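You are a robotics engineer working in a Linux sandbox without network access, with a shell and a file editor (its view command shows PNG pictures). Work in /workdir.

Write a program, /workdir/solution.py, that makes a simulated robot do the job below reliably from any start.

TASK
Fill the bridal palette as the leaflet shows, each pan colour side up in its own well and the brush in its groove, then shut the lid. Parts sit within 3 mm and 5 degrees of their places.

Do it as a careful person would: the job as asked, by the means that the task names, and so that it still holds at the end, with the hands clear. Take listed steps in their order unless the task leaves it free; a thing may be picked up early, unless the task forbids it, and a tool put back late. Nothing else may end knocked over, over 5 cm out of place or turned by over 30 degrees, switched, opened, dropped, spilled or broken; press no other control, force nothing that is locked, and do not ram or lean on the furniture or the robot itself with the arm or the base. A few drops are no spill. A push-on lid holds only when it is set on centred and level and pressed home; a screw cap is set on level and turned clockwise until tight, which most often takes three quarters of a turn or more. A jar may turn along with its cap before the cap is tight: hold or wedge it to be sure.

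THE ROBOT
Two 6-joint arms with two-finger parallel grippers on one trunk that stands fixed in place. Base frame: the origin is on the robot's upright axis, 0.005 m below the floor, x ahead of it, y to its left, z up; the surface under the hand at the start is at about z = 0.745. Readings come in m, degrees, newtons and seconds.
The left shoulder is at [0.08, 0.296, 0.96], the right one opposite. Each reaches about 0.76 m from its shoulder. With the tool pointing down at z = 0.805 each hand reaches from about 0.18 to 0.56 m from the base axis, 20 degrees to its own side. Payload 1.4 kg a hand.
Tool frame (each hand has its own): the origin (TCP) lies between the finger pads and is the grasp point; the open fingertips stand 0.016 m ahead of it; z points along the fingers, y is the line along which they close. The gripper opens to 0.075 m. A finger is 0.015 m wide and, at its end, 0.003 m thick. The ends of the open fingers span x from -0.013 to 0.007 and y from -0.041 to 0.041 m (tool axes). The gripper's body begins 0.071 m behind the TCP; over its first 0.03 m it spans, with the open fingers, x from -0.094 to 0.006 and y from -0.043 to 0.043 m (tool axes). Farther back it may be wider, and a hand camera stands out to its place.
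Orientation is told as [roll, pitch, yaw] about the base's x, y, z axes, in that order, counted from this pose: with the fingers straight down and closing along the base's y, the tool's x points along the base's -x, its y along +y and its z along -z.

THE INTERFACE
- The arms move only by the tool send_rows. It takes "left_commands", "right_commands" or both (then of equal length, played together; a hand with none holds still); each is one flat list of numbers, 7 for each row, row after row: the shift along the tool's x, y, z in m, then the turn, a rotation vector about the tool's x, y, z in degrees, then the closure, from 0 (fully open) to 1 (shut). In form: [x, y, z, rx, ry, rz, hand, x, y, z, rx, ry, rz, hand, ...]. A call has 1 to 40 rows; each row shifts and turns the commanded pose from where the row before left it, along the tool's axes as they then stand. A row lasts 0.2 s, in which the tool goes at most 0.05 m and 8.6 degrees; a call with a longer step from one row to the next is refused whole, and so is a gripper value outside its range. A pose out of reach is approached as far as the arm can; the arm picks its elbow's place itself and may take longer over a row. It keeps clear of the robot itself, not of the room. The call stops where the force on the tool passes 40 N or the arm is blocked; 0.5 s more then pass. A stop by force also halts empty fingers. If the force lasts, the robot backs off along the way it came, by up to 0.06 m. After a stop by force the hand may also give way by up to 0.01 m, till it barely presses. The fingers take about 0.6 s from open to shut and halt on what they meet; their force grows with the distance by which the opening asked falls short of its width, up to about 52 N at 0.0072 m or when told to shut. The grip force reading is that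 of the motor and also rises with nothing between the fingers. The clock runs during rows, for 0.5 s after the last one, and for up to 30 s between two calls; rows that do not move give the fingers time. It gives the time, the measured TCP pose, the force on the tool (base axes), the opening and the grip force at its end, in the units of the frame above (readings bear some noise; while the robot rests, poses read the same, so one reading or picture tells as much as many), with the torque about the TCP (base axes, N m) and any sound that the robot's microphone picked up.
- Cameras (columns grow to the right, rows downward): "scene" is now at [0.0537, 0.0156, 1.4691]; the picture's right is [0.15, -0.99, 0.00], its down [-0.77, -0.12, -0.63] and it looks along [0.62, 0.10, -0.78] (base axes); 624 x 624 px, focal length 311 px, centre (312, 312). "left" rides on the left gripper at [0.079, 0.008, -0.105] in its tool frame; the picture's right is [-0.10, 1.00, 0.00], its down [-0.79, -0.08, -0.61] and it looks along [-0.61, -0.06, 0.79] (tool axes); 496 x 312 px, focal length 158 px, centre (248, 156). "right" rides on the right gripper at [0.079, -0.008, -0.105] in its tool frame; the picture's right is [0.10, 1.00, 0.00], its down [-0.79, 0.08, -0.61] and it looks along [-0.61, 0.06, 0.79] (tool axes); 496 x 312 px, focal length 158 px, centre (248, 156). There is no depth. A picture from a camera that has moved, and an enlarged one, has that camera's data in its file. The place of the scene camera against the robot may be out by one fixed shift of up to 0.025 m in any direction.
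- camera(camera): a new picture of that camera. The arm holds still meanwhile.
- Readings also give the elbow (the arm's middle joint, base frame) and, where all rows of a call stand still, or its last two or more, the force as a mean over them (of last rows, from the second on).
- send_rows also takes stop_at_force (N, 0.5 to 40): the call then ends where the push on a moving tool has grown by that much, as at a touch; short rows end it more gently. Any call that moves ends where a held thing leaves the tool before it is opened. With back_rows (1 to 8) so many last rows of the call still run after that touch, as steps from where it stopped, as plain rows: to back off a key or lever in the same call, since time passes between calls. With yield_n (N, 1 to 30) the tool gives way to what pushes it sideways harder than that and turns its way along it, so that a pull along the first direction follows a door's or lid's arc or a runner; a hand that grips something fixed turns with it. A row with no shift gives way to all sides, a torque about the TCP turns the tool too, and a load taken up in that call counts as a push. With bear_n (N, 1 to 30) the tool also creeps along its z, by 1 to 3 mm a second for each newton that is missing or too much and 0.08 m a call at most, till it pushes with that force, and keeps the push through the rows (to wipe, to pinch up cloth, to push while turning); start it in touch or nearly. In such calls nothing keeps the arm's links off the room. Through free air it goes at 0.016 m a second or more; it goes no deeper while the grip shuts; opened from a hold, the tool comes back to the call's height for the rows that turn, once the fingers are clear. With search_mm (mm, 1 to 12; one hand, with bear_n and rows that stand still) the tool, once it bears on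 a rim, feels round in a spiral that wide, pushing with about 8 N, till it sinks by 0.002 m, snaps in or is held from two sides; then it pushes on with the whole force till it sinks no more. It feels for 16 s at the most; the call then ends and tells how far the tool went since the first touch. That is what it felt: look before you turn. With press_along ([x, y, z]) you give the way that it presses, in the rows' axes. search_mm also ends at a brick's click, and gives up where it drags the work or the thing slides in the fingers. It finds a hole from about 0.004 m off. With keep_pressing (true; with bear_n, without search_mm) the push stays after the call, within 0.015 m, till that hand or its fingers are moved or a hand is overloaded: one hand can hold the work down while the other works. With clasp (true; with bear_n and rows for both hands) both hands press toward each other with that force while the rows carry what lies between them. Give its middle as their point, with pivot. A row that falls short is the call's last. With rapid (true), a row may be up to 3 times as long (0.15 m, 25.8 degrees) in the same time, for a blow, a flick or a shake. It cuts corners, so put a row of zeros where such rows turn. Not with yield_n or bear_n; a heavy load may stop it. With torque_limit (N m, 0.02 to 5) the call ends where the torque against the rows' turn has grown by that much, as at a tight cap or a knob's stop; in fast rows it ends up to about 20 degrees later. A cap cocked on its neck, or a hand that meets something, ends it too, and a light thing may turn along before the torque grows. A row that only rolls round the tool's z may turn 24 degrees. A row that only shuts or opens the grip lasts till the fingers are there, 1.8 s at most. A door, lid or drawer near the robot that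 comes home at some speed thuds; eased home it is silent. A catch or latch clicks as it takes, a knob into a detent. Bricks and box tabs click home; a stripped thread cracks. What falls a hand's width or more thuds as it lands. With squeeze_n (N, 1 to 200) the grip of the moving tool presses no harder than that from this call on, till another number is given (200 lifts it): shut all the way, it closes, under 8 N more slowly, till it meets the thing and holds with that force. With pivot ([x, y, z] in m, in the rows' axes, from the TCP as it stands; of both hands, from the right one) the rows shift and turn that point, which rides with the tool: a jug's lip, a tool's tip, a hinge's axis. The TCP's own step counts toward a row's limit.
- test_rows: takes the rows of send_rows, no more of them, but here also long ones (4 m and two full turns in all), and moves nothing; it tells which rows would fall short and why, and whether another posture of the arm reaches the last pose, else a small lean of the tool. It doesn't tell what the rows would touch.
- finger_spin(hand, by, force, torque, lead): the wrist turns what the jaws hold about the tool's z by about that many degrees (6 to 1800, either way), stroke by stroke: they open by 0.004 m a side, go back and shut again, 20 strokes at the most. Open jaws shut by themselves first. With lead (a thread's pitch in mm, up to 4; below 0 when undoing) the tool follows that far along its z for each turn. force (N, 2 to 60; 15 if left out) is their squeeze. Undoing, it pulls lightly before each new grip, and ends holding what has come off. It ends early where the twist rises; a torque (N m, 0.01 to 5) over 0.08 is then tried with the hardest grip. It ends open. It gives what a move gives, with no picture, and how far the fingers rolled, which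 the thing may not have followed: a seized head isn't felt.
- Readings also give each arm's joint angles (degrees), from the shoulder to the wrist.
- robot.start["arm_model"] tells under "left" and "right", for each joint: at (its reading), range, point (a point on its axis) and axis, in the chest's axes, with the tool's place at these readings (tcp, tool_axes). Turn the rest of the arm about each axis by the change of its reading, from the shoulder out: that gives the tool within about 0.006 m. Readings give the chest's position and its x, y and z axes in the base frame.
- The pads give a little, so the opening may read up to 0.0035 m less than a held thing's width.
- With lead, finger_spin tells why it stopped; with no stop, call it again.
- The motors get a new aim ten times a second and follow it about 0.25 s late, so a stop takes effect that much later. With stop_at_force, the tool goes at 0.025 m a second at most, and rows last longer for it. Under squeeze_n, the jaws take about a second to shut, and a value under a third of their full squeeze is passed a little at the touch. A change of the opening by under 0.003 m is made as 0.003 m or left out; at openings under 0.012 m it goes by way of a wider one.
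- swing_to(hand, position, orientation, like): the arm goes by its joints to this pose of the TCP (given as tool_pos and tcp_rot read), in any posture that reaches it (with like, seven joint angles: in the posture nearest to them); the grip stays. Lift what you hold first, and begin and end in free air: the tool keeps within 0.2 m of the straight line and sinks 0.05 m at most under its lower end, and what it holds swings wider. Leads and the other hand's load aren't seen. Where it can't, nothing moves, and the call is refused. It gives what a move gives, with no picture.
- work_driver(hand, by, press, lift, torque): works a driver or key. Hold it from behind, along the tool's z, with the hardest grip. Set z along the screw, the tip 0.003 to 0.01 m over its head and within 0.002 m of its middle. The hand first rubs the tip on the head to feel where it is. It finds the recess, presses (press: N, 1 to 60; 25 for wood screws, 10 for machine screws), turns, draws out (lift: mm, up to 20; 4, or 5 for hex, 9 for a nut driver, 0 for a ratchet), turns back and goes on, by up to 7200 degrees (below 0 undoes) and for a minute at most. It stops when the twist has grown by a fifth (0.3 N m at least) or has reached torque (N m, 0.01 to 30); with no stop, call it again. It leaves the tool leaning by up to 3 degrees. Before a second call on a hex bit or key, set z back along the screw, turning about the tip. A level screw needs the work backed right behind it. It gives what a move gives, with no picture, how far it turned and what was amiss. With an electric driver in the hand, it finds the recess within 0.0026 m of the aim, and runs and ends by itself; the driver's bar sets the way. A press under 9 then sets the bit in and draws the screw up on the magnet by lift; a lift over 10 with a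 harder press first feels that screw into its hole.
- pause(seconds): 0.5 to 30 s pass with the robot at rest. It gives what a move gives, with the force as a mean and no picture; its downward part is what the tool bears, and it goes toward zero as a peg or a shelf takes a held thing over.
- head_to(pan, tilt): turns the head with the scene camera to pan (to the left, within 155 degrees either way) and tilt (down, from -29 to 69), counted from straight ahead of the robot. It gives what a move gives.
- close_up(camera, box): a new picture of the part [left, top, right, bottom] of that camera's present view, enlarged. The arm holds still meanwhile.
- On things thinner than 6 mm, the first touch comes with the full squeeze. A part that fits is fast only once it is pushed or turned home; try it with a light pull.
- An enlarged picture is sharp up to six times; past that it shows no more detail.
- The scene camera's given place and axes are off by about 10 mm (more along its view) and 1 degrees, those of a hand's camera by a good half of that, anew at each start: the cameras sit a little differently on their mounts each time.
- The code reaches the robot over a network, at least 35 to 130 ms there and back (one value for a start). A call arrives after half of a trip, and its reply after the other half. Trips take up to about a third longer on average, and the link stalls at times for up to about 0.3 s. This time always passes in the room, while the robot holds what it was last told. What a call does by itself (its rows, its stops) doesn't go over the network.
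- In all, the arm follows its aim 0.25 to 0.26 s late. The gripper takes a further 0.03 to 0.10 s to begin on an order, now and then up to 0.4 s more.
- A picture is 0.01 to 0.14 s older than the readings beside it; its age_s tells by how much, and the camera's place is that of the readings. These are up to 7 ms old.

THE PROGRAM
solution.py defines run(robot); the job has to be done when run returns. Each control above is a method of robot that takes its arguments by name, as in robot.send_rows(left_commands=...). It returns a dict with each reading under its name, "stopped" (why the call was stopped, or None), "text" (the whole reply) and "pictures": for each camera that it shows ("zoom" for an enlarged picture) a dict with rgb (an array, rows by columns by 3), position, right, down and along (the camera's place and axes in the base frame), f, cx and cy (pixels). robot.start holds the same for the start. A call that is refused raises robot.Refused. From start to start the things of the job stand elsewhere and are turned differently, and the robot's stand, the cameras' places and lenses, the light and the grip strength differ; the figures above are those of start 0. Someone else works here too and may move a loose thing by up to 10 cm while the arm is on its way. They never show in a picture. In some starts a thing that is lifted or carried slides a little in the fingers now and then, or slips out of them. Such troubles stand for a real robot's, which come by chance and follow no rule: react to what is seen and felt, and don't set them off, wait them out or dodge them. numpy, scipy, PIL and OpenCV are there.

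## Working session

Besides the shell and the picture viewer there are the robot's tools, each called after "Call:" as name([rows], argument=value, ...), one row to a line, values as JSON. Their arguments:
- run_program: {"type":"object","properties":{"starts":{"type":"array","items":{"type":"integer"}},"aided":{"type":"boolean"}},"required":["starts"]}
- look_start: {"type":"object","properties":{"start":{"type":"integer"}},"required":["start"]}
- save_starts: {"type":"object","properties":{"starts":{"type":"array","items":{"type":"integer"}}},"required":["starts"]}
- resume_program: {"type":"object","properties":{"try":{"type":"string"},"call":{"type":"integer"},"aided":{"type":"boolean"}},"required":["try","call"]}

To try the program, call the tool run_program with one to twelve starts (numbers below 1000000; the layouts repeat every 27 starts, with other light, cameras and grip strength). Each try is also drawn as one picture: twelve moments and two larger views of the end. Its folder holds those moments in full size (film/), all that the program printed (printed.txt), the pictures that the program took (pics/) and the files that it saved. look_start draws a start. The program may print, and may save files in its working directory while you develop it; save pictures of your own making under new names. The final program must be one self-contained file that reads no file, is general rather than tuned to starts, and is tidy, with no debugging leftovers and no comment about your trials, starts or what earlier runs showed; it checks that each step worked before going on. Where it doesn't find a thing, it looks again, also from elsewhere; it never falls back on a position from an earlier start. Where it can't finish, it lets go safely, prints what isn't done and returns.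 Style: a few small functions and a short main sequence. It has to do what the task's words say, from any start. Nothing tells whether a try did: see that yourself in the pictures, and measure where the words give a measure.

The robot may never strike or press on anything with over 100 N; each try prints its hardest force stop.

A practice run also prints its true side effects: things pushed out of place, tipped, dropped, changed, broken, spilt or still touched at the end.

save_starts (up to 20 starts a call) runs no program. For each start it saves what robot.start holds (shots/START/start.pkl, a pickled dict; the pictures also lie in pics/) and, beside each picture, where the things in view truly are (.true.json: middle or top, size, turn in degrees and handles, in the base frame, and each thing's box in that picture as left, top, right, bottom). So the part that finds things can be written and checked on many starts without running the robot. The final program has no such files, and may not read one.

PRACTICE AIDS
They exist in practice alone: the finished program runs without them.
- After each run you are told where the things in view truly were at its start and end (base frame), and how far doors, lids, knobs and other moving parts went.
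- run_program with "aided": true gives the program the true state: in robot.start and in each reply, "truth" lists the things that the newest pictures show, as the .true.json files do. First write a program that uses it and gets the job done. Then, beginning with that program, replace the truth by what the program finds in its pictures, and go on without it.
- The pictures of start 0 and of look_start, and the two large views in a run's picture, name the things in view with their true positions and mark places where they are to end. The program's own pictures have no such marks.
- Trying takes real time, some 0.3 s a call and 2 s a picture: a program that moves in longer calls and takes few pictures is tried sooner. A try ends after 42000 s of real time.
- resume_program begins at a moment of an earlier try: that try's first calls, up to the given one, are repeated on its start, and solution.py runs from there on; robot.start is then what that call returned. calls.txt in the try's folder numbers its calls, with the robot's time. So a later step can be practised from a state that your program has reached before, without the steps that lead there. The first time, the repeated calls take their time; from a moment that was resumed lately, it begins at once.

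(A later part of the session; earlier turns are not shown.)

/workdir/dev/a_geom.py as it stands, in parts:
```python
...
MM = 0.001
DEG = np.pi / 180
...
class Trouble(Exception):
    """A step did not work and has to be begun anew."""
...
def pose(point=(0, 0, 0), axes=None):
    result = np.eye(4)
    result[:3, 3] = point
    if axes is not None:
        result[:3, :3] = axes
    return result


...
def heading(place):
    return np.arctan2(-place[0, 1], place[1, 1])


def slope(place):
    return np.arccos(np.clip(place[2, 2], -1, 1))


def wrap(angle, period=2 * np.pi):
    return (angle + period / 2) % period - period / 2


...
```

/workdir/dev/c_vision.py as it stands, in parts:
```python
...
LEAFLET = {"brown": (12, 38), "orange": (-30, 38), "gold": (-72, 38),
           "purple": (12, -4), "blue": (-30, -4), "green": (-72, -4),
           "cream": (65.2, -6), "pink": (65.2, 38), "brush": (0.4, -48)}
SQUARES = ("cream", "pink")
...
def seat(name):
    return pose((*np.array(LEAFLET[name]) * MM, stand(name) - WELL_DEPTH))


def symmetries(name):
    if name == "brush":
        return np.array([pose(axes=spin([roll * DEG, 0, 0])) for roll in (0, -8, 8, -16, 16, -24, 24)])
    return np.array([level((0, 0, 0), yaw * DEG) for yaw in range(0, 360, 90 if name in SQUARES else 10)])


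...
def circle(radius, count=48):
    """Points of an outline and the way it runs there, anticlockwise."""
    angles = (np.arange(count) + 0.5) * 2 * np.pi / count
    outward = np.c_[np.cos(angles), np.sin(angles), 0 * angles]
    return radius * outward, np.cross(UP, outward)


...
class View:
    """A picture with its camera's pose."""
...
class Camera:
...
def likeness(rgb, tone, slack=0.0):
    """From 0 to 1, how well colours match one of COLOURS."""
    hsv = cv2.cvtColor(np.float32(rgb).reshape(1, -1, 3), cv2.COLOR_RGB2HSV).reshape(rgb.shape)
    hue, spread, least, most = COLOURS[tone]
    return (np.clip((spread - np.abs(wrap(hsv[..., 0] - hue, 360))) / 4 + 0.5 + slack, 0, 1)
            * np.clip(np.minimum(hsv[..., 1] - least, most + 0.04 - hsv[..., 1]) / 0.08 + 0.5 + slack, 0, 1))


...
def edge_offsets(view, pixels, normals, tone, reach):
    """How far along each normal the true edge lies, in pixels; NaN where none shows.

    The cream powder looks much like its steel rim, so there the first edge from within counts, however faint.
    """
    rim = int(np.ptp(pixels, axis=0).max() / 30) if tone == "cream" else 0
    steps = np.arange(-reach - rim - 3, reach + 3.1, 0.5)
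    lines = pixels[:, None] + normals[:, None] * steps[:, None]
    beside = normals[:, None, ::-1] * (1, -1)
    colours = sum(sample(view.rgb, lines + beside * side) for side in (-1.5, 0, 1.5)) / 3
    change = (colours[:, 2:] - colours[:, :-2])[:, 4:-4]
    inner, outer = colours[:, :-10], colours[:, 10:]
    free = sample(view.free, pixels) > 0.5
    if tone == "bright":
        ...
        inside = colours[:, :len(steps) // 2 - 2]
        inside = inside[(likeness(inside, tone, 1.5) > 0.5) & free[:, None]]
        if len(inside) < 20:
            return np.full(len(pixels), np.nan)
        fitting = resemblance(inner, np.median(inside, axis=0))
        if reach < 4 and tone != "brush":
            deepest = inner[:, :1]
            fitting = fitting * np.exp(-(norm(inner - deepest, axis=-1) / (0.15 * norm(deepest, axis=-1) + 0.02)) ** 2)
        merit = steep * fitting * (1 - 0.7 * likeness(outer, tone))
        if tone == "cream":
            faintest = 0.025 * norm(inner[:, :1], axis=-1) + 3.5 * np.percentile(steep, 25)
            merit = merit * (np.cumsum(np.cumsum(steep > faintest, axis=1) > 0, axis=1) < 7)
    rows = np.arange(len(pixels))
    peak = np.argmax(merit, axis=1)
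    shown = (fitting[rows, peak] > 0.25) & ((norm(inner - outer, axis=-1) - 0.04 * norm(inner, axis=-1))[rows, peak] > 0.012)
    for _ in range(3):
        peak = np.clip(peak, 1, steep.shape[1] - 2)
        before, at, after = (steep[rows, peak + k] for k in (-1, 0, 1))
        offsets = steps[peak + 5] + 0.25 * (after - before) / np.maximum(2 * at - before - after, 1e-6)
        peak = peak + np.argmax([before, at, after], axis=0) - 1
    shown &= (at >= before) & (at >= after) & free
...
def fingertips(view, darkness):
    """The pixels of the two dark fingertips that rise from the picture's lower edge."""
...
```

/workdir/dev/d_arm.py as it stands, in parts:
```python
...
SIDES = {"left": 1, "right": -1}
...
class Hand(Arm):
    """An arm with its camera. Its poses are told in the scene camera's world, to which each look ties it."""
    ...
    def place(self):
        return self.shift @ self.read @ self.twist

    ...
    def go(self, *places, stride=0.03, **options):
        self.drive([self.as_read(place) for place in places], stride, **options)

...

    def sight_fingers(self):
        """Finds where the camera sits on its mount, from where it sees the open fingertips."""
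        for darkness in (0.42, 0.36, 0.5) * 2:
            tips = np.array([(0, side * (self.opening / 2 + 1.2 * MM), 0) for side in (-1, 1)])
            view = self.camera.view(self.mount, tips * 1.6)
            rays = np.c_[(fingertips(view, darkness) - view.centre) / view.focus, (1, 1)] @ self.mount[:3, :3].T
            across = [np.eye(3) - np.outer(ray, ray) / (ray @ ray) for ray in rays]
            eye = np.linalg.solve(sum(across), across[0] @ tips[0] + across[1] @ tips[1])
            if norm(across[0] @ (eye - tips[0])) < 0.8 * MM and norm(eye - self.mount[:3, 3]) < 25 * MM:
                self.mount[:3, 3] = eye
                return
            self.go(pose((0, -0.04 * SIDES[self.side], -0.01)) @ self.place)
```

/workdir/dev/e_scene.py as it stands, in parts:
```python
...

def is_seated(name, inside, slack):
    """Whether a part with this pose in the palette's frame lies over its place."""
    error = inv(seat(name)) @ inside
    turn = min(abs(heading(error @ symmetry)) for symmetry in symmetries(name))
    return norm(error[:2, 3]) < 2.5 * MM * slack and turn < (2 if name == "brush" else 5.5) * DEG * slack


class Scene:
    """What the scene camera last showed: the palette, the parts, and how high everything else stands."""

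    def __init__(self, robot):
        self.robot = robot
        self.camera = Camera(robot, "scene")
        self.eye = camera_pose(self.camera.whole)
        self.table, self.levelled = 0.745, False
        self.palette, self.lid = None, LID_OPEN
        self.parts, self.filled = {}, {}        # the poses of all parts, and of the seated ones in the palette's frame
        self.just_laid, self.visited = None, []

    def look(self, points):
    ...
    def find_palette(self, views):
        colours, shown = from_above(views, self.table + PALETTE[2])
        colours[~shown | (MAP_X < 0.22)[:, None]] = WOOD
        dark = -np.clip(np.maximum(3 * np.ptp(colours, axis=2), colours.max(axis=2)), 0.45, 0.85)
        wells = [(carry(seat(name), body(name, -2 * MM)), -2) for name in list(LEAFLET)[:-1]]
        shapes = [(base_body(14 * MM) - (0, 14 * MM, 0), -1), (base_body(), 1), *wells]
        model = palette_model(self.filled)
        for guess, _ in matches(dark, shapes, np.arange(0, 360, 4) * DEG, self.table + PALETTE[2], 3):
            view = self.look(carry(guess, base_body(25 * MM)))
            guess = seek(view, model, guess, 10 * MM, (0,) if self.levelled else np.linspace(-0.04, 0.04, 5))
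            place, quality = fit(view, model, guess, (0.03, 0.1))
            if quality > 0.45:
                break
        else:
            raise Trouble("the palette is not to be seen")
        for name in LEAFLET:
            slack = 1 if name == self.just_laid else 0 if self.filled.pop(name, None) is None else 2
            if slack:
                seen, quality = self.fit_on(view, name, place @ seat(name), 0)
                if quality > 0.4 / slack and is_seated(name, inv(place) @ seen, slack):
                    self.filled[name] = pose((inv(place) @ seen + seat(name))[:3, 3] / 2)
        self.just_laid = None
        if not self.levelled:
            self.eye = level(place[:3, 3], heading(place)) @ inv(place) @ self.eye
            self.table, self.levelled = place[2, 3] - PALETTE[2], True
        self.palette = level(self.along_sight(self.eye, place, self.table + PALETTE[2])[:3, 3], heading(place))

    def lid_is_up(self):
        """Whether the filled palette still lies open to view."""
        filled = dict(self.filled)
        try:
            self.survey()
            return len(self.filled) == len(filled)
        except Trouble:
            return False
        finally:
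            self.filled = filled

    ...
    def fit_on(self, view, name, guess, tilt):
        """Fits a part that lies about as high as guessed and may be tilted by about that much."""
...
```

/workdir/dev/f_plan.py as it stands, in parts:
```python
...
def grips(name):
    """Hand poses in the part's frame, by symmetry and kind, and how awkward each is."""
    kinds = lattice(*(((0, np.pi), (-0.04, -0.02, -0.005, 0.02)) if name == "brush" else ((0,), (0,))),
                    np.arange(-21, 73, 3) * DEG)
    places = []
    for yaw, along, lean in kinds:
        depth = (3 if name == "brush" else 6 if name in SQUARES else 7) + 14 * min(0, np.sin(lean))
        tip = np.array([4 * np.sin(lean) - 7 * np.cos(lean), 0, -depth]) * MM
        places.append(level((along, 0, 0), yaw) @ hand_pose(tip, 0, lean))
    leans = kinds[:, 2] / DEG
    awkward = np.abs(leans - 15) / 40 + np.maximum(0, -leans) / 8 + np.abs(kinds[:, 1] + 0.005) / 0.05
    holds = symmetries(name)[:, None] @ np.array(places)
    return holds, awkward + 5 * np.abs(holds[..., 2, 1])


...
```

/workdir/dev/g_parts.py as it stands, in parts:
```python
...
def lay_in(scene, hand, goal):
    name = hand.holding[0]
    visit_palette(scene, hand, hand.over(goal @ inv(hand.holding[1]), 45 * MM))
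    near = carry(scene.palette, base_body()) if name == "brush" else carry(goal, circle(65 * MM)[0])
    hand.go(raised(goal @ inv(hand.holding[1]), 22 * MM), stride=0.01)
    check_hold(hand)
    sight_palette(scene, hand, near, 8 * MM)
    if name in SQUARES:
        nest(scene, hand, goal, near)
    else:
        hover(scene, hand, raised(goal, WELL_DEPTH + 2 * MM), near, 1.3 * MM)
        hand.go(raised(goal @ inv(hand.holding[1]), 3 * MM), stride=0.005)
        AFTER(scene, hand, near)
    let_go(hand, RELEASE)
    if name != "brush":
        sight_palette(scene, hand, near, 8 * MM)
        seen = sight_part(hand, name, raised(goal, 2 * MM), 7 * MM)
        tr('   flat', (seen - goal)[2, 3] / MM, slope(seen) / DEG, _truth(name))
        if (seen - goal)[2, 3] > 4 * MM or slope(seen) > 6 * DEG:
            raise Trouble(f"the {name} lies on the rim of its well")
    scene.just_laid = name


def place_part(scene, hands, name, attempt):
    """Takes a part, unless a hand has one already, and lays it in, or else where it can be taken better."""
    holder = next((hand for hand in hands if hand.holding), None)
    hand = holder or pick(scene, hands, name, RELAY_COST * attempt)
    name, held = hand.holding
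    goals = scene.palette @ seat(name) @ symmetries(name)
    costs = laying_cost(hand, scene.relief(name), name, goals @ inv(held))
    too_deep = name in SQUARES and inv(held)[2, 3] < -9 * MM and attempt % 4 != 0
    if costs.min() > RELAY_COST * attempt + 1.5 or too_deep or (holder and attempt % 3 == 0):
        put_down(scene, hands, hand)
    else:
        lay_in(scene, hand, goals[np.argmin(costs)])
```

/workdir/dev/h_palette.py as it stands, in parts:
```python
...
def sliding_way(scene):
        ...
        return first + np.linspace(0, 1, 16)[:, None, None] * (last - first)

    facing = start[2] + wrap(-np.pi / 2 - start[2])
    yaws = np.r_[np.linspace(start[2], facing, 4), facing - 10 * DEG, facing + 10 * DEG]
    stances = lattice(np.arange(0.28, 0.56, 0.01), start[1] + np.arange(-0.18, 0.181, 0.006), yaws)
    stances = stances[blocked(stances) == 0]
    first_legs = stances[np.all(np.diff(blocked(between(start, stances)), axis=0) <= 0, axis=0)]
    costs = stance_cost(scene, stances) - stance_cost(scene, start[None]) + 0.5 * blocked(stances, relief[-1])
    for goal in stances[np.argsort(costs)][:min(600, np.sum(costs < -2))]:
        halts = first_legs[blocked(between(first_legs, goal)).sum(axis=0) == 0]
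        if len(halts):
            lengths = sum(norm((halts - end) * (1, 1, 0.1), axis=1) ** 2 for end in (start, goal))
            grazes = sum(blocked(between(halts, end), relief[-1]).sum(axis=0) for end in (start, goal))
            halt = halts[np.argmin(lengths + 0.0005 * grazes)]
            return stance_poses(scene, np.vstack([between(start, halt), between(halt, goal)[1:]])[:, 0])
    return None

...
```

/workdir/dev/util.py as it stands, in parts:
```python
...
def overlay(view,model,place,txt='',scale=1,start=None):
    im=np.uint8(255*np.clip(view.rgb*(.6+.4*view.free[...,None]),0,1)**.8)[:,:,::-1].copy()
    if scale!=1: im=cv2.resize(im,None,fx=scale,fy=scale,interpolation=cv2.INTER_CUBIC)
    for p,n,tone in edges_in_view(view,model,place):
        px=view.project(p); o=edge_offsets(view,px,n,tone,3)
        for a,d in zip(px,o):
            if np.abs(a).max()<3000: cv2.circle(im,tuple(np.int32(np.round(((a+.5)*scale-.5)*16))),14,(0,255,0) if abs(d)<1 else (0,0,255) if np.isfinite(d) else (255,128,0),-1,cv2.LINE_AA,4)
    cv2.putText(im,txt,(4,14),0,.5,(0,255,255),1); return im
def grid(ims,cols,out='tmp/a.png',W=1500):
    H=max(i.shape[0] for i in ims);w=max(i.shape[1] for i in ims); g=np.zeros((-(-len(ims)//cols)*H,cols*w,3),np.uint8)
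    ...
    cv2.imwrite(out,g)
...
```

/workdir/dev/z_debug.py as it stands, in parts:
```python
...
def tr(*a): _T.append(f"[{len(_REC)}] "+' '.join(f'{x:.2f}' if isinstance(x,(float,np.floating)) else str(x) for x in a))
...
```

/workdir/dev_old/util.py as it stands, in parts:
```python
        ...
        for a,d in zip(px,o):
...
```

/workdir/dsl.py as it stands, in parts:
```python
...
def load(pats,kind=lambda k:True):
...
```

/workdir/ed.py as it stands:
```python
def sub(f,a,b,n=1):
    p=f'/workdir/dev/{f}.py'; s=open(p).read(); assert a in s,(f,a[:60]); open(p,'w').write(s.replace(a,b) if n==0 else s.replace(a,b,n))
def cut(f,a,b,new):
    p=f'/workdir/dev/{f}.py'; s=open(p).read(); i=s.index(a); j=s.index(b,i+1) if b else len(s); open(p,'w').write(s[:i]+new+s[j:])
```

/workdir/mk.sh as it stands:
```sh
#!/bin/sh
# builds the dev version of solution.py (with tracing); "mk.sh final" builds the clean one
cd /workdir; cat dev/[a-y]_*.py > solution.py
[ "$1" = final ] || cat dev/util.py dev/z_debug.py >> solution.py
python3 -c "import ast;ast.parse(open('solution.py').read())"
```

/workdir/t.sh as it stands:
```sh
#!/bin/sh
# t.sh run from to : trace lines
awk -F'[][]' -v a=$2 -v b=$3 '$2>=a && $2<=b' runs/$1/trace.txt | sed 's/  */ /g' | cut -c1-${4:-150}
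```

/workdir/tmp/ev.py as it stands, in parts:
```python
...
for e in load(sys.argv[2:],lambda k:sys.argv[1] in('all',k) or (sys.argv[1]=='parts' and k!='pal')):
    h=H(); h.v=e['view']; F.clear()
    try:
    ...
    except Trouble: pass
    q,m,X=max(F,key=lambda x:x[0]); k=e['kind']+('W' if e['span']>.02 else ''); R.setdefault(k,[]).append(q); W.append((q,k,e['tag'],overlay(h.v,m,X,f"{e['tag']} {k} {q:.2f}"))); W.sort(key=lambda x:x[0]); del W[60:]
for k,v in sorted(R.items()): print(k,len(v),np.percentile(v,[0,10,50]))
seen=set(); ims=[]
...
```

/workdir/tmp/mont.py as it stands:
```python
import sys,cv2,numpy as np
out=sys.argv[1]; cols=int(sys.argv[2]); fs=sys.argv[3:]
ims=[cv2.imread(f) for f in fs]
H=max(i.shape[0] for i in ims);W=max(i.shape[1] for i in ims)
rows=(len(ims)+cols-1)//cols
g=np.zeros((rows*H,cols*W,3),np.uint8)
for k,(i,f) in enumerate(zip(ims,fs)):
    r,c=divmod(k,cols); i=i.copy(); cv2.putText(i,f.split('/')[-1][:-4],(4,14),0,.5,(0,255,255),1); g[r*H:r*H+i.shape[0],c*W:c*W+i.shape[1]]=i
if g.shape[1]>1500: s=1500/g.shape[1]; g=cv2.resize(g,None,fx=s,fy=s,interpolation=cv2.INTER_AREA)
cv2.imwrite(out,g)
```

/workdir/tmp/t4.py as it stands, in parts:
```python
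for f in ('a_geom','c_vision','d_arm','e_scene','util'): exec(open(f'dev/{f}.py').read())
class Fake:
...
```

```bash
cd /workdir; python3 sm.py runs/023_* | cut -c1-170
```

```text
== runs/023_start19
[9] DRAW to [0.37, -0.023] -90.00 R12 -> 0  [0.374, -0.024, 0.794] -90.12 
[99] gold R20 DOWN R38 -> 2  
[359] brush L29 L28 -> 9  TRUE brush [-1.4 1. 0. ] 18
[420] LID -> 9  TRUE brush [-1.4 1. 0. ] 18
 L20 R12 lid score 0.82  click lid score 0.88  | plain: 34 36 33 42 34 37 39 51
== runs/023_start20
[22] DRAW to [0.37, 0.025] -90.00 L4 -> 0  [0.375, 0.029, 0.77] -89.03 
[42] brown R19 !![55] the brown is not in the fingers -> 0  
[60] brown R19 !![73] the brown is not in the fingers -> 0  
[78] brown R18 !![90] the brown is not in the fingers -> 0  
[95] brown R17 !![106] the brown is not in the fingers -> 0  
 elsewhere -> 0  
[124] brown R19 !![136] the brown is not in the fingers -> 0  
[141] brown R16 !![153] the brown is not in the fingers -> 0  
[158] brown R16 !![171] the brown is not in the fingers -> 0  
[176] brown R16 !![187] the brown is not in the fingers | plain:
== runs/023_start21
[9] DRAW to [0.37, -0.021] -90.00 L20 -> 0  [0.374, -0.021, 0.787] -89.22 
[225] cream R16 R13 !![257] the cream lies on the rim of its well -> 6  TRUE cream [6.8 0. 3. ] 12
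[262] cream L18 !![270] the cream is not where it was -> 6  TRUE cream [6.8 0. 3. ] 12
[275] cream L18 L28 !![304] the cream lies on the rim of its well -> 6  TRUE cream [10.8 0. 4. ] 14
[309] cream R11 !![319] the cream is not where it was -> 6  TRUE cream [10.8 0. 4. ] 14
 elsewhere -> 6  TRUE cream [10.8 0. 4. ] 14
[427] brush R27 DOWN R27 -> 8  
[452] brush L15 L12 -> 9  TRUE brush [-2.3 -1. 2. ] 15
[488] LID -> 9  TRUE brush [-2.3 -1. 2. ] 15
 L20 R11 lid score 0.81  click lid score 0.87  | plain: 32 31 35 33 34 31 43 47
== runs/023_start23
[9] DRAW to [0.37, 0.069] -90.00 L0 -> 0  [0.372, 0.066, 0.769] -89.94 
[29] DRAW to [0.37, 0.072] -90.00 L0 -> 0  [0.374, 0.07, 0.769] -90.95 
[270] cream R24 DOWN R38 -> 6  
[411] LID -> 9  TRUE brush [-0.8 -1.1 0. ] 15
 R20 L12 lid score 0.84  click lid score 0.91  | plain: 41 45 36 31 33 35 44 36 29
== runs/023_start24
[9] DRAW to [0.37, 0.029] -90.00 L4 -> 0  [0.374, 0.03, 0.771] -88.96 
[29] DRAW to [0.37, 0.03] -90.00 L0 -> 0  [0.375, 0.031, 0.771] -89.03 
[49] DRAW to [0.37, 0.025] -90.00 L0 -> 0  [0.374, 0.031, 0.771] -91.13 
[265] green L11 L15 !![296] the green lies on the rim of its well -> 5  TRUE green [ 0.1 -0.3 0. ] 0
[380] pink L41 DOWN L38 -> 7  
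[477] LID -> 9  TRUE brush [-0.6 -0. 0. ] 47
 R20 L14 lid score 0.92  click lid score 0.82  | plain: 41 34 35 48 38 43 36 33 40
== runs/023_start25
[9] DRAW to [0.37, -0.001] -90.00 R20 -> 0  [0.374, -0.006, 0.757] -90.21 
[334] LID -> 9  TRUE brush [1.6 0. 0. ] 15
 L20 R13 lid score 0.84  click lid score 0.90  | plain: 32 39 32 31 33 31 35 36 36
== runs/023_start26
[9] DRAW to [0.37, 0.051] -90.00 L0 -> 0  [0.378, 0.047, 0.751] -88.93 
[248] cream R42 DOWN R38 -> 6  
[274] cream L17 !![276] the cream is not where it was -> 6  TRUE cream [-53.2 2. 0. ] 0
[354] brush R15 R15 -> 9  TRUE brush [-2.4 0. 2. ] 75
[393] LID -> 9  TRUE brush [-2.4 0. 2. ] 75
 R20 L11 lid score 0.85  click lid score 0.92  | plain: 35 49 35 35 33 32 37 36
```

```bash
cd /workdir && grep -h mount runs/02*/trace.txt | sed 's/  */ /g; s/mount //' | tr '\n' ' ' | cut -c1-1600; echo; ./t.sh 023_start20 42 56 130; cat > tmp/ft.py <<'E'
exec(open('dsl.py').read())
s,rec=pickle.load(open(sys.argv[1]+'/rec.pkl','rb')); ims=[]
class Rb: start=s
for k,a,r in rec[:20]:
    if k=='close_up' and a['camera']!='scene':
        p=dict(r['pictures']['zoom']); p['rgb']=cv2.imdecode(p['rgb'],1); v=View(p,pose(),Camera(Rb,a['camera']).gains); im=overlay(v,lambda e:[],pose(),a['camera'])
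        for t in fingertips(v,.42): cv2.circle(im,tuple(np.int32(t)),3,(0,255,0))
        ims.append(im)
grid(ims[:6],3)
E
rm -f tmp/a.png; python3 tmp/ft.py runs/023_start20
```

```text
[3] left [5.58 0.15 5.87] [6] right [ 0.31 -0.45 6.63] [3] left [-6.71 -1.13 13.8 ] [6] right [ 7.58 3.22 -8.84] [3] left [-4.38 -0.41 4.54] [6] right [-5.12 -1.04 6.84] [3] left [ 3.81 -4.89 6.65] [6] right [-1.22 0.96 -2.61] [3] left [5.58 0.15 5.87] [6] right [ 0.31 -0.45 6.63] [3] left [ 0.49 -0.77 -5.97] [6] right [-2.19 4.86 10.17] [3] left [ 2.77 -3.39 -0.46] [8] right [-3.93 0.03 11.47] [3] left [-4.57 1.79 2.06] [6] right [-2.27 -2.57 5.63] [3] left [-17.06 -0.63 12.73] [6] right [ 2.3 1.25 15.24] [3] left [ 2.77 -3.39 -0.46] [8] right [-3.63 0.15 11.02] [3] left [ 1.74 -0.49 0.57] [6] right [-7.28 -1.9 1.16] [3] left [ 2.19 4.52 -2.36] [6] right [ 0.4 1.15 -6.33] [3] left [-7.26 -0.32 10.98] [6] right [-3.19 -2.34 2.92] [3] left [-1.29 3.82 -6. ] [6] right [-7.38 2.06 9.6 ] [3] left [-9.8 4.94 0.71] [6] right [3.18 3. 0. ] [3] left [ 2.92 -8.04 2.23] [6] right [-8.61 -1.16 3.88] [3] left [-6.8 -1.08 2.6 ] [17] right [0. 0. 0.] [3] left [1.03 4.52 8.13] [6] right [ 4.09 1.47 -4.18] [3] left [-5.02 3.84 5.04] [6] right [ 3.75 1.34 -1.14] [3] left [-0.1 -2.48 -2.59] [6] right [ 9.36 -5.21 -8.68] [3] left [-6.17 -0.04 14.76] [6] right [ 8.01 -2.6 1.74] [3] left [0.31 1.32 9.73] [6] right [-8.34 5.98 2.76] 

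[42] survey pal [0.375, 0.029, 0.77] -89.03 missing [] filled 0 [] None
[42] PART brown
[42] travel right [0.483, -0.131, 0.837] yaw 39 lean 19 strain 0.03
[44] part q 1.00 corr [-13.9 -5.3 15.9 -4.4 -2.5 0.2] tilt 3.0 tip [ 8.72 3.33 45.1 ]
[46] part q 1.00 corr [ 1.3 0.6 2.1 0.1 -0.6 0. ] tilt 2.6 tip [-5.1 -3.46 17.88]
[48] part q 0.99 corr [-0.1 -0.3 0.2 -0. 0.1 -0. ] tilt 2.7 tip [-3.65 -3.36 5.4 ]
[52] part q 0.99 corr [ 0.1 2. -0. 0.2 0. 0. ] tilt 2.5 tip [-5.8 -4.9 -7.46]
[55] hold 0.00 None 
[55] TROUBLE the brown is not in the fingers
```

View /workdir/tmp/a.png

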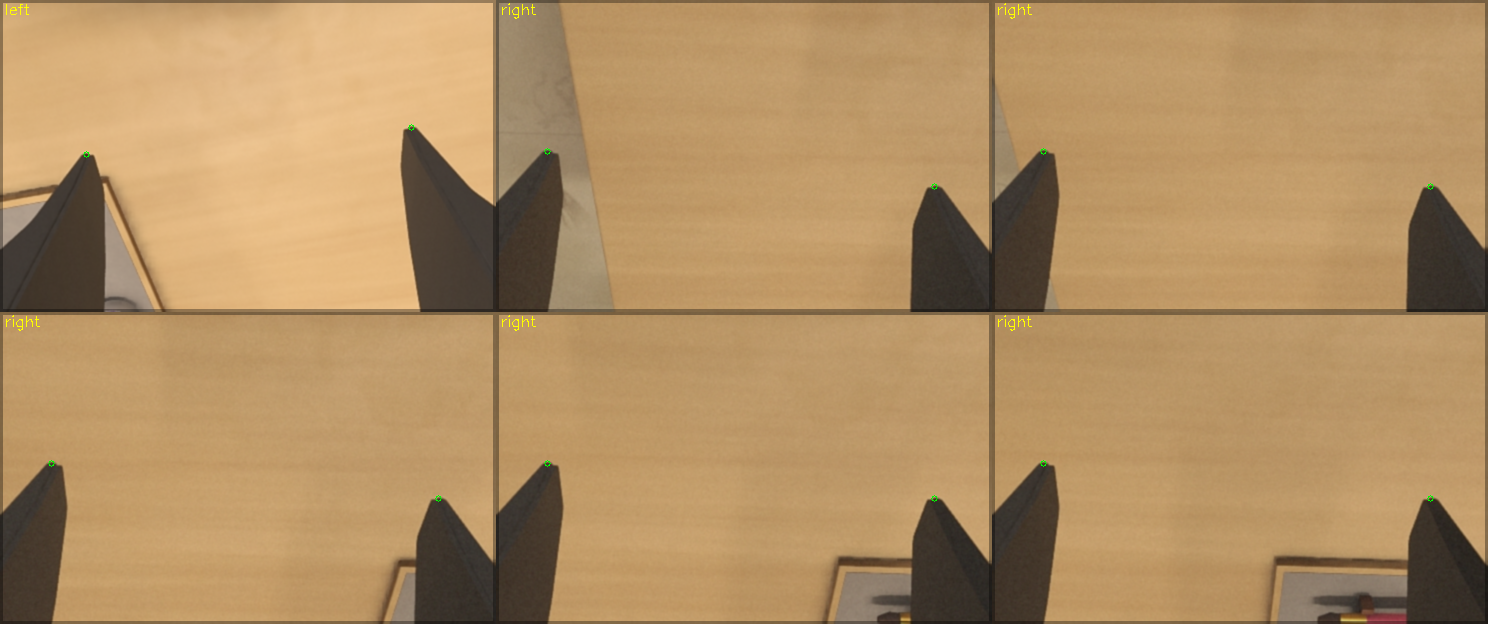

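```bash
cd /workdir && python3 - <<'E'
from ed import *
cut('d_arm','    def sight_fingers',None,'''    def sight_fingers(self):
        """Finds where the camera sits on its mount, from two looks at the open fingertips that agree."""
        eyes = []
        for darkness in (0.42, 0.42, 0.36, 0.36, 0.5, 0.5, 0.42):
            tips = np.array([(0, side * (self.opening / 2 + 1.2 * MM), 0) for side in (-1, 1)])
            view = self.camera.view(self.mount, tips * 1.8)
            rays = np.c_[(fingertips(view, darkness) - view.centre) / view.focus, (1, 1)] @ self.mount[:3, :3].T
            across = [np.eye(3) - np.outer(ray, ray) / (ray @ ray) for ray in rays]
            eye = np.linalg.pinv(sum(across)) @ (across[0] @ tips[0] + across[1] @ tips[1])
            tr('eye', (eye - self.mount[:3, 3]) * 1000, norm(across[0] @ (eye - tips[0])) * 1000)
            if norm(across[0] @ (eye - tips[0])) < 2 * MM and norm(eye - self.mount[:3, 3]) < 45 * MM:
                alike = [other for other in eyes if norm(other - eye) < 1.5 * MM]
                if alike:
                    self.mount[:3, 3] = (eye + alike[0]) / 2
                    return
                eyes.append(eye)
            self.go(pose((0, -0.04 * SIDES[self.side], -0.01)) @ self.place)
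        raise Trouble(f"the {self.side} camera does not show its fingertips")
''')
E
./mk.sh; cat > tmp/ft2.py <<'E'
exec(open('dsl.py').read()); tr=print
s,rec=pickle.load(open(sys.argv[1]+'/rec.pkl','rb'))
P=[r['pictures']['zoom'] for k,a,r in rec[:20] if a.get('camera')=='right']
class Rb:
    start=s
    def close_up(**k): p=dict(P.pop(0)); p['rgb']=cv2.imdecode(p['rgb'],1); return dict(pictures=dict(zoom=p))
h=Hand(Rb,'right'); h.go=lambda *a:0; h.sight_fingers()
E
python3 tmp/ft2.py runs/023_start20; python3 tmp/ne.py runs/023_* | sed 's/-0\b/0/g'| cut -c1-130; grep -h ' flat ' runs/023_*/trace.txt | awk '$3>2.5||$4>3' | sed 's/  */ /g';  rm -f tmp/a.png; python3 tmp/mont.py tmp/a.png 3 runs/023_start21/d{257,264,266,270,319}_*.jpg  runs/023_start24/d296_*.jpg runs/023_start26/d276_*.jpg runs/023_start21/d24[3-6]_c*.jpg runs/023_start21/d29?_c*.jpg
```

```text
eye [-13.1    2.98  25.06] 0.26536536823863227
eye [-13.12   3.    25.1 ] 0.263892295230902
23_19 [301] c -2,-1,12/-3,-2,13 t12 | 0,-3,5/0,-4,6 t12 | 2,2,5/1,1,5 t14 yaw 0.4 tip -2.49 ok
23_19 [352] p 1,-1,16/2,-2,16 t12 | 2,0,7/3,-1,7 t12 | -2,1,5/-1,1,5 t13 yaw 0.4 tip -6.25 ok
23_21 [255] c 2,1,13/2,0,13 t11 | 3,0,5/3,-1,5 t11 | 1,-1,5/1,-1,5 t13 yaw 1.7 tip -5.87 BADm [6.8 0. 3. ] 12
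23_21 [302] c -3,1,13/2,3,11 t7 | -2,2,8/3,3,6 t8 | 9,-2,9/13,-1,7 t9 yaw 1.1 tip -8.28 BADm [10.8 0. 4. ] 14
23_21 [373] c -1,-2,14/-2,-2,13 t11 | -1,-3,6/-2,-3,6 t11 | 2,2,5/1,0,5 t13 yaw -1.1 tip -4.83 ok
23_21 [420] p 1,0,14/2,0,13 t12 | 2,-2,7/3,-2,6 t12 | -2,1,6/0,0,5 t13 yaw -1.9 tip -5.36 ok
23_23 [339] c 3,2,14/4,2,14 t11 | 2,2,6/3,2,6 t12 | -2,-2,6/-1,-2,6 t14 yaw 0.6 tip -6.85 ok
23_23 [375] p -3,2,12/-3,2,12 t10 | -2,0,6/-3,1,6 t11 | 2,-2,7/1,-2,7 t12 yaw 0.0 tip -5.4 ok
23_24 [373] c -1,-3,13/-1,-3,14 t12 | 0,1,5/-1,1,6 t11 | 2,2,4/1,1,6 t13 yaw 0.1 tip -6.11 ok
23_24 [430] p 0,-1,15/0,-1,14 t12 | 1,-1,7/1,-1,6 t12 | -2,1,6/-2,1,5 t13 yaw -1.5 tip -5.74 ok
23_25 [255] c -1,-2,11/-1,-2,12 t12 | 0,-1,5/0,-1,6 t11 | 2,2,6/1,1,6 t12 yaw 0.8 tip -7.24 ok
23_25 [291] p 0,-1,13/2,-2,12 t11 | 3,-1,7/4,-1,6 t11 | -2,1,6/-1,1,6 t13 yaw -2.1 tip -4.5 ok
23_26 [311] c -1,0,12/-1,0,11 t12 | -1,0,7/-2,0,5 t12 | 1,-2,7/0,-2,5 t14 yaw 1.1 tip -5.48 ok
23_26 [347] p -1,2,14/-2,3,13 t11 | -2,1,6/-3,2,6 t11 | 2,-3,6/1,-2,6 t13 yaw 0.2 tip -5.94 ok
[257] flat 4.04 12.45 TRUE cream [6.8 0. 3. ] 12
[304] flat 5.91 12.56 TRUE cream [10.8 0. 4. ] 14
[296] flat -2.87 6.37 TRUE green [ 0.1 -0.3 0. ] 0
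[243] flat -2.99 5.96 TRUE green [-1. 0. 0.] 0
[313] flat 3.10 0.55 TRUE cream [-0.2 -1. 0. ] 0
```

View /workdir/tmp/a.png

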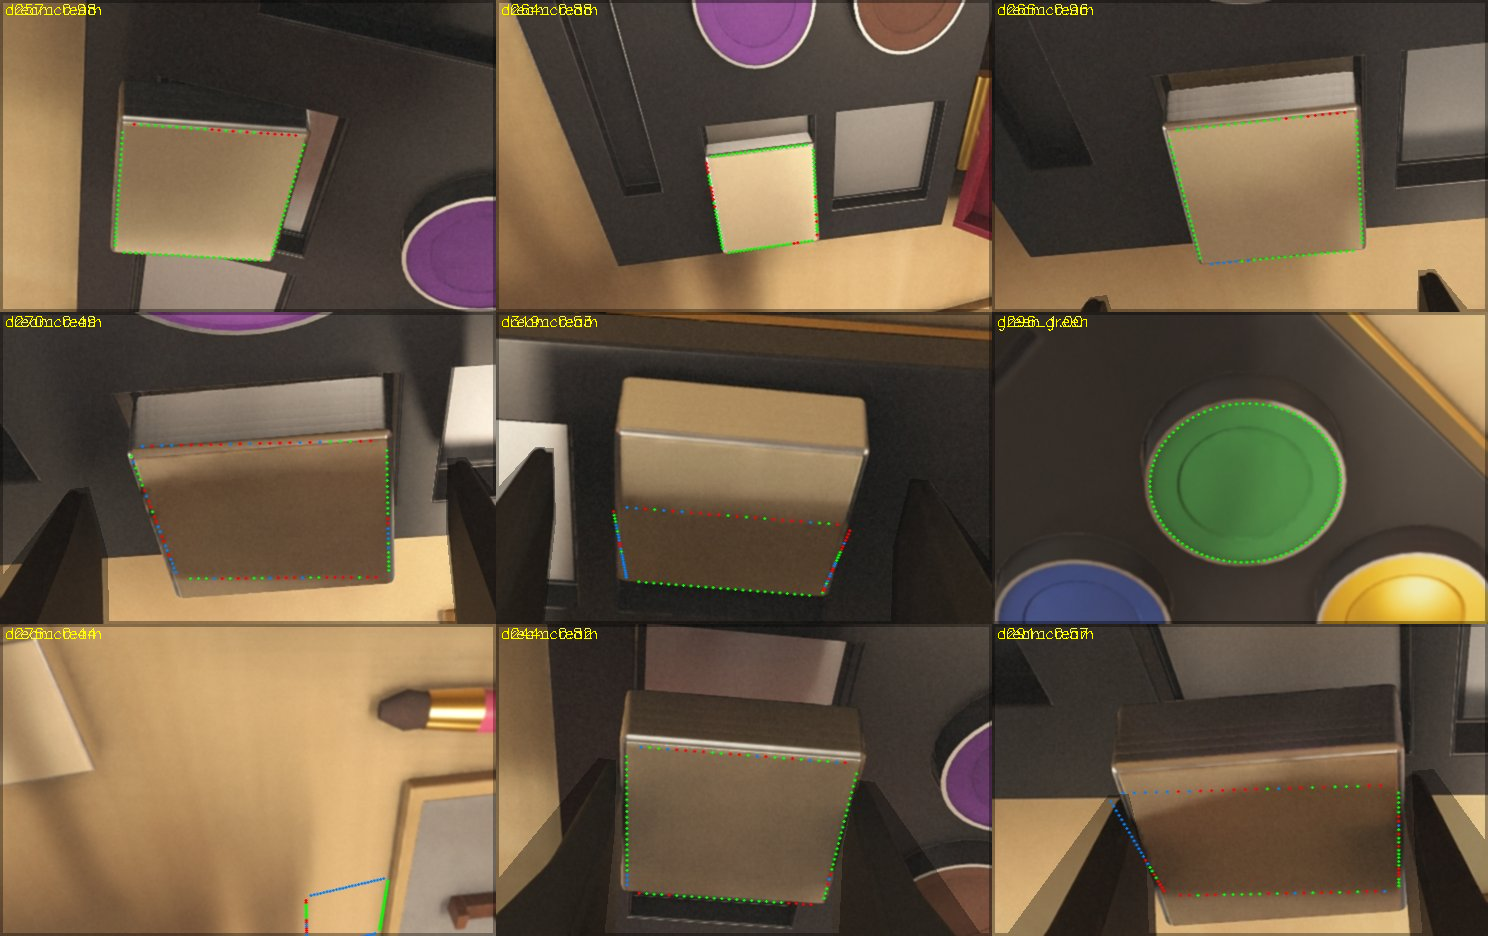

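```bash
cd /workdir && cat > tmp/bu.py <<'E'
import sys,re
for d in sys.argv[1:]:
    L=[re.sub(r' +',' ',l) for l in open(d+'/trace.txt')]; name=''
    for i,l in enumerate(L):
        if 'PART' in l: name=l.split()[-1]
        if 'travel' in l: w=l.split(); h=w[2][0]+w[7]
        if ' hold ' in l and 'None' not in l: hx=re.findall(r'\[([^]]*)\]',l)[1].split()[0]
        if 'let_go' in l and name=='brush' and all('pal q' in L[i-k] for k in(1,2)):
            f=lambda l:(lambda m:(','.join(f'{float(x):.1f}' for x in m[0].split()[::2])+'/'+','.join(f'{float(x):.1f}' for x in m[-1].split()[::2])))(re.findall(r'\[([^]]*)\]',l.split('seat')[1]))
            s=[x for x in L[i:] if 'survey' in x][0]; m=re.search(r"'brush', \[(.*?),",s)
            print(d[6:].replace('start',''),h,hx,' | '.join(f(L[k]) for k in(i-2,i-1)),'end',s.split('TRUE brush')[1].strip(),'scene',m and 2*float(m[1]))
E
python3 tmp/bu.py runs/02*
```

```text
20_11 r93 -13.53 0.0,6.6/-1.0,6.0 | 0.4,5.0/-0.0,5.0 end [ 0. -1.1 0. ] 10 scene 0.6
20_8 r91 13.5 -0.3,7.3/-1.1,7.0 | -0.2,5.1/-0.1,5.0 end [-0.1 -0. 0. ] 15 scene None
20_9 l-90 -11.19 -1.1,8.5/-3.4,10.0 | 0.1,3.7/-1.4,5.0 end [-1.4 0. 0. ] 32 scene -0.8
21_10 l-89 -10.76 -0.9,8.6/-1.6,10.0 | 0.6,4.7/0.4,6.0 end [ 0.5 -1. 0. ] 45 scene 0.2
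21_12 l-91 -12.23 -1.0,7.3/-1.2,7.0 | -1.5,5.8/-1.2,5.0 end [-1.2 0. 0. ] 15 scene -1.0
21_4 r90 -1.95 0.6,7.5/-1.2,6.0 | 0.0,5.6/-2.2,4.0 end [-2.3 -1. 0. ] 11 scene -1.6
21_7 l-89 -44.32 0.5,7.0/1.8,7.0 | 0.7,6.8/1.8,6.0 end [ 1.8 -0. 0. ] 15 scene 1.4
22_13 r89 -0.49 0.3,7.1/0.6,7.0 | 0.7,4.3/0.6,4.0 end [0.6 0. 0. ] 15 scene 0.2
22_14 l-90 -12.4 -0.6,7.6/-1.4,8.0 | 1.0,4.4/-0.4,5.0 end [-0.4 0. 0. ] 45 scene 0.4
22_15 r90 0.96 0.1,9.0/-0.4,8.0 | 2.2,6.2/1.6,5.0 end [-1.4 0. 0. ] 15 scene -1.4
22_16 r90 1.44 0.0,8.7/0.3,8.0 | -0.0,5.8/-0.7,5.0 end [ 0.3 -0. 0. ] 15 scene -0.6
22_17 l-92 -10.92 -0.6,7.9/-0.6,8.0 | 0.5,5.4/0.4,6.0 end [0.4 0. 0. ] 15 scene -0.6
22_18 l-90 -10.06 -0.6,7.0/-0.2,6.0 | -0.4,6.0/-0.2,6.0 end [-0.2 -0. -1. ] 45 scene -0.4
23_19 l-90 17.36 -0.7,7.8/-2.4,8.0 | -0.2,3.5/-1.4,4.0 end [-1.4 1. 0. ] 18 scene -1.4
23_21 l-89 -11.66 -1.0,7.3/-1.2,8.0 | -1.8,4.1/-2.3,4.0 end [-2.3 -1. 2. ] 15 scene -2.4
23_23 r88 -0.84 0.1,7.4/-1.8,6.0 | 0.3,5.4/-0.8,4.0 end [-0.8 -1.1 0. ] 15 scene -1.2
23_24 r89 -0.35 0.3,7.5/-1.6,6.0 | 0.2,7.4/-1.6,6.0 end [-0.6 -0. 0. ] 47 scene -1.4
23_25 r91 -26.33 0.6,6.9/3.6,8.0 | -0.1,5.1/2.6,6.0 end [1.6 0. 0. ] 15 scene 0.8
23_26 r91 -24.23 -0.6,7.4/-3.4,6.0 | -0.6,7.4/-3.4,6.0 end [-2.4 0. 2. ] 75 scene -2.0
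```

```bash
cd /workdir && python3 - <<'E'
from ed import *
sub('f_plan','else 6 if name in SQUARES else 7)','else 4.5 if name in SQUARES else 7)')
sub('g_parts','inv(held)[2, 3] < -9 * MM','inv(held)[2, 3] < -8 * MM')
sub('g_parts','> 4 * MM or slope(seen) > 6 * DEG','> 4.3 * MM or slope(seen) > 8 * DEG')
sub('h_palette','''    for goal in stances[np.argsort(costs)]''','''    costs[norm((stances - start) * (1, 1, 0.1), axis=1) < 18 * MM] = 0
    for goal in stances[np.argsort(costs)]''')
sub('c_vision','"brush": (0.4, -48)','"brush": (0.6, -48)')
cut('e_scene','def is_seated','class Scene','''def is_seated(name, error, slack):
    """Whether a part with this pose against its seat lies over its place."""
    if name == "brush":
        return np.all(np.abs(error[:2, 3]) < np.array([1.9, 2.5]) * MM * slack) and abs(heading(error)) < 2 * DEG * slack
    turned = name in SQUARES and abs(wrap(heading(error), np.pi / 2)) > 4 * DEG * slack
    return norm(error[:2, 3]) < 2.5 * MM * slack and not turned


''')
cut('e_scene','        for name in LEAFLET:\n            slack','        if not self.levelled','''        self.check_seats(view, place)
''')
sub('e_scene','''    def lid_is_up''','''    def check_seats(self, view, palette):
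        """Checks the part that was just laid in, and less strictly that the earlier ones are still there."""
        slacks = {**dict.fromkeys(self.filled, 2), **dict.fromkeys(self.just_laid, 1)}
        self.filled, self.just_laid = {}, []
        for name, slack in slacks.items():
            seen, quality = self.fit_on(view, name, palette @ seat(name), 0)
            error = inv(palette @ seat(name)) @ seen
            if quality > 0.4 / slack and is_seated(name, error, slack):
                self.filled[name] = seat(name) @ pose(error[:3, 3] / 2)
            elif name == "brush" and norm(error[:2, 3]) < 7 * MM:
                self.brush_lead -= 0.6 * error[0, 3]

    def lid_is_up''')
sub('e_scene','''        self.just_laid, self.visited = None, []
''','''        self.just_laid, self.visited = [], []
        self.brush_lead = 0.5 * MM              # how far along its groove the brush is aimed off the middle
''')
sub('g_parts','scene.just_laid = name','scene.just_laid.append(name)')
sub('g_parts','''scene.palette @ seat(name) @ symmetries(name)''','''scene.palette @ seat(name) @ pose((scene.brush_lead * (name == "brush"), 0, 0)) @ symmetries(name)''')
E
cat > tmp/cr.sh <<'E'
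N=cream python3 tmp/hb.py m 'runs/02*' | tail -3; python3 tmp/ev.py cream 'runs/02*'
E
sed -i 's/print(k,len(v),np.percentile(v,\[0,10,50\]))/print(k,len(v),np.percentile(v,[0,3,10,50]),"low",int((np.array(v)<.6).sum()))/' tmp/ev.py
sh tmp/cr.sh; cp dev/c_vision.py tmp/c_old.py; python3 - <<'E'
from ed import *
sub('c_vision','rim = int(np.ptp(pixels, axis=0).max() / 30) if','rim = 3 + int(np.ptp(pixels, axis=0).max() / 30) if')
sub('c_vision','''            merit = merit * (np.cumsum(np.cumsum(steep > faintest, axis=1) > 0, axis=1) < 7)
''','''            abrupt = np.pad(norm(change[:, 6:] - change[:, :-6], axis=-1), ((0, 0), (6, 0))) > faintest
            fitting = fitting * np.isin(np.cumsum(np.cumsum(abrupt, axis=1) > 0, axis=1), range(1, 7))
        merit = steep * fitting * (1 - 0.7 * likeness(outer, tone))
''')
sub('c_vision','''        merit = steep * fitting * (1 - 0.7 * likeness(outer, tone))
        if tone''','''        if tone''')
E
rm -f tmp/a.png; sh tmp/cr.sh
```

```text
cream 24 median [ 0.01 -0.16  0.01] mad [0.81 0.57 0.52] n>3 1
cream 24 median [ 0.1  -0.17  0.1 ] mad [0.82 0.48 0.47] n>3 0Traceback (most recent call last):
  File "/workdir/tmp/ev.py", line 16, in <module>
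    else: sight_part(h,e['kind'],e['guess'],e['span'])
          ~~~~~~~~~~^^^^^^^^^^^^^^^^^^^^^^^^^^^^^^^^^^
  File "dev/g_parts.py", line 27, in sight_part
    eye = carry(inv(guess), (hand.place @ hand.mount)[:3, 3])
                                          ^^^^^^^^^^
AttributeError: 'H' object has no attribute 'mount'
Traceback (most recent call last):
  File "/workdir/tmp/ev.py", line 16, in <module>
    else: sight_part(h,e['kind'],e['guess'],e['span'])
          ~~~~~~~~~~^^^^^^^^^^^^^^^^^^^^^^^^^^^^^^^^^^
  File "dev/g_parts.py", line 27, in sight_part
    eye = carry(inv(guess), (hand.place @ hand.mount)[:3, 3])
                                          ^^^^^^^^^^
AttributeError: 'H' object has no attribute 'mount'
```

```bash
cd /workdir && sed -i "s/h=H(); h.v=e\['view'\]; F.clear()/h=H(); h.v=e['view']; h.mount=h.v.place; F.clear()/; s/^    q,m,X=max(F/    if not F: continue\n    q,m,X=max(F/" tmp/ev.py; cp dev/c_vision.py tmp/c_new.py; cp tmp/c_old.py dev/c_vision.py; python3 tmp/ev.py cream 'runs/02*'; cp tmp/c_new.py dev/c_vision.py; rm -f tmp/a.png; python3 tmp/ev.py cream 'runs/02*'
```

```text
cream 158 [0.   0.52 0.64 0.83] low 12
creamW 33 [0.44 0.69 0.84 0.96] low 1
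cream 158 [0.   0.5  0.57 0.81] low 21
creamW 33 [0.34 0.63 0.75 0.94] low 1
```

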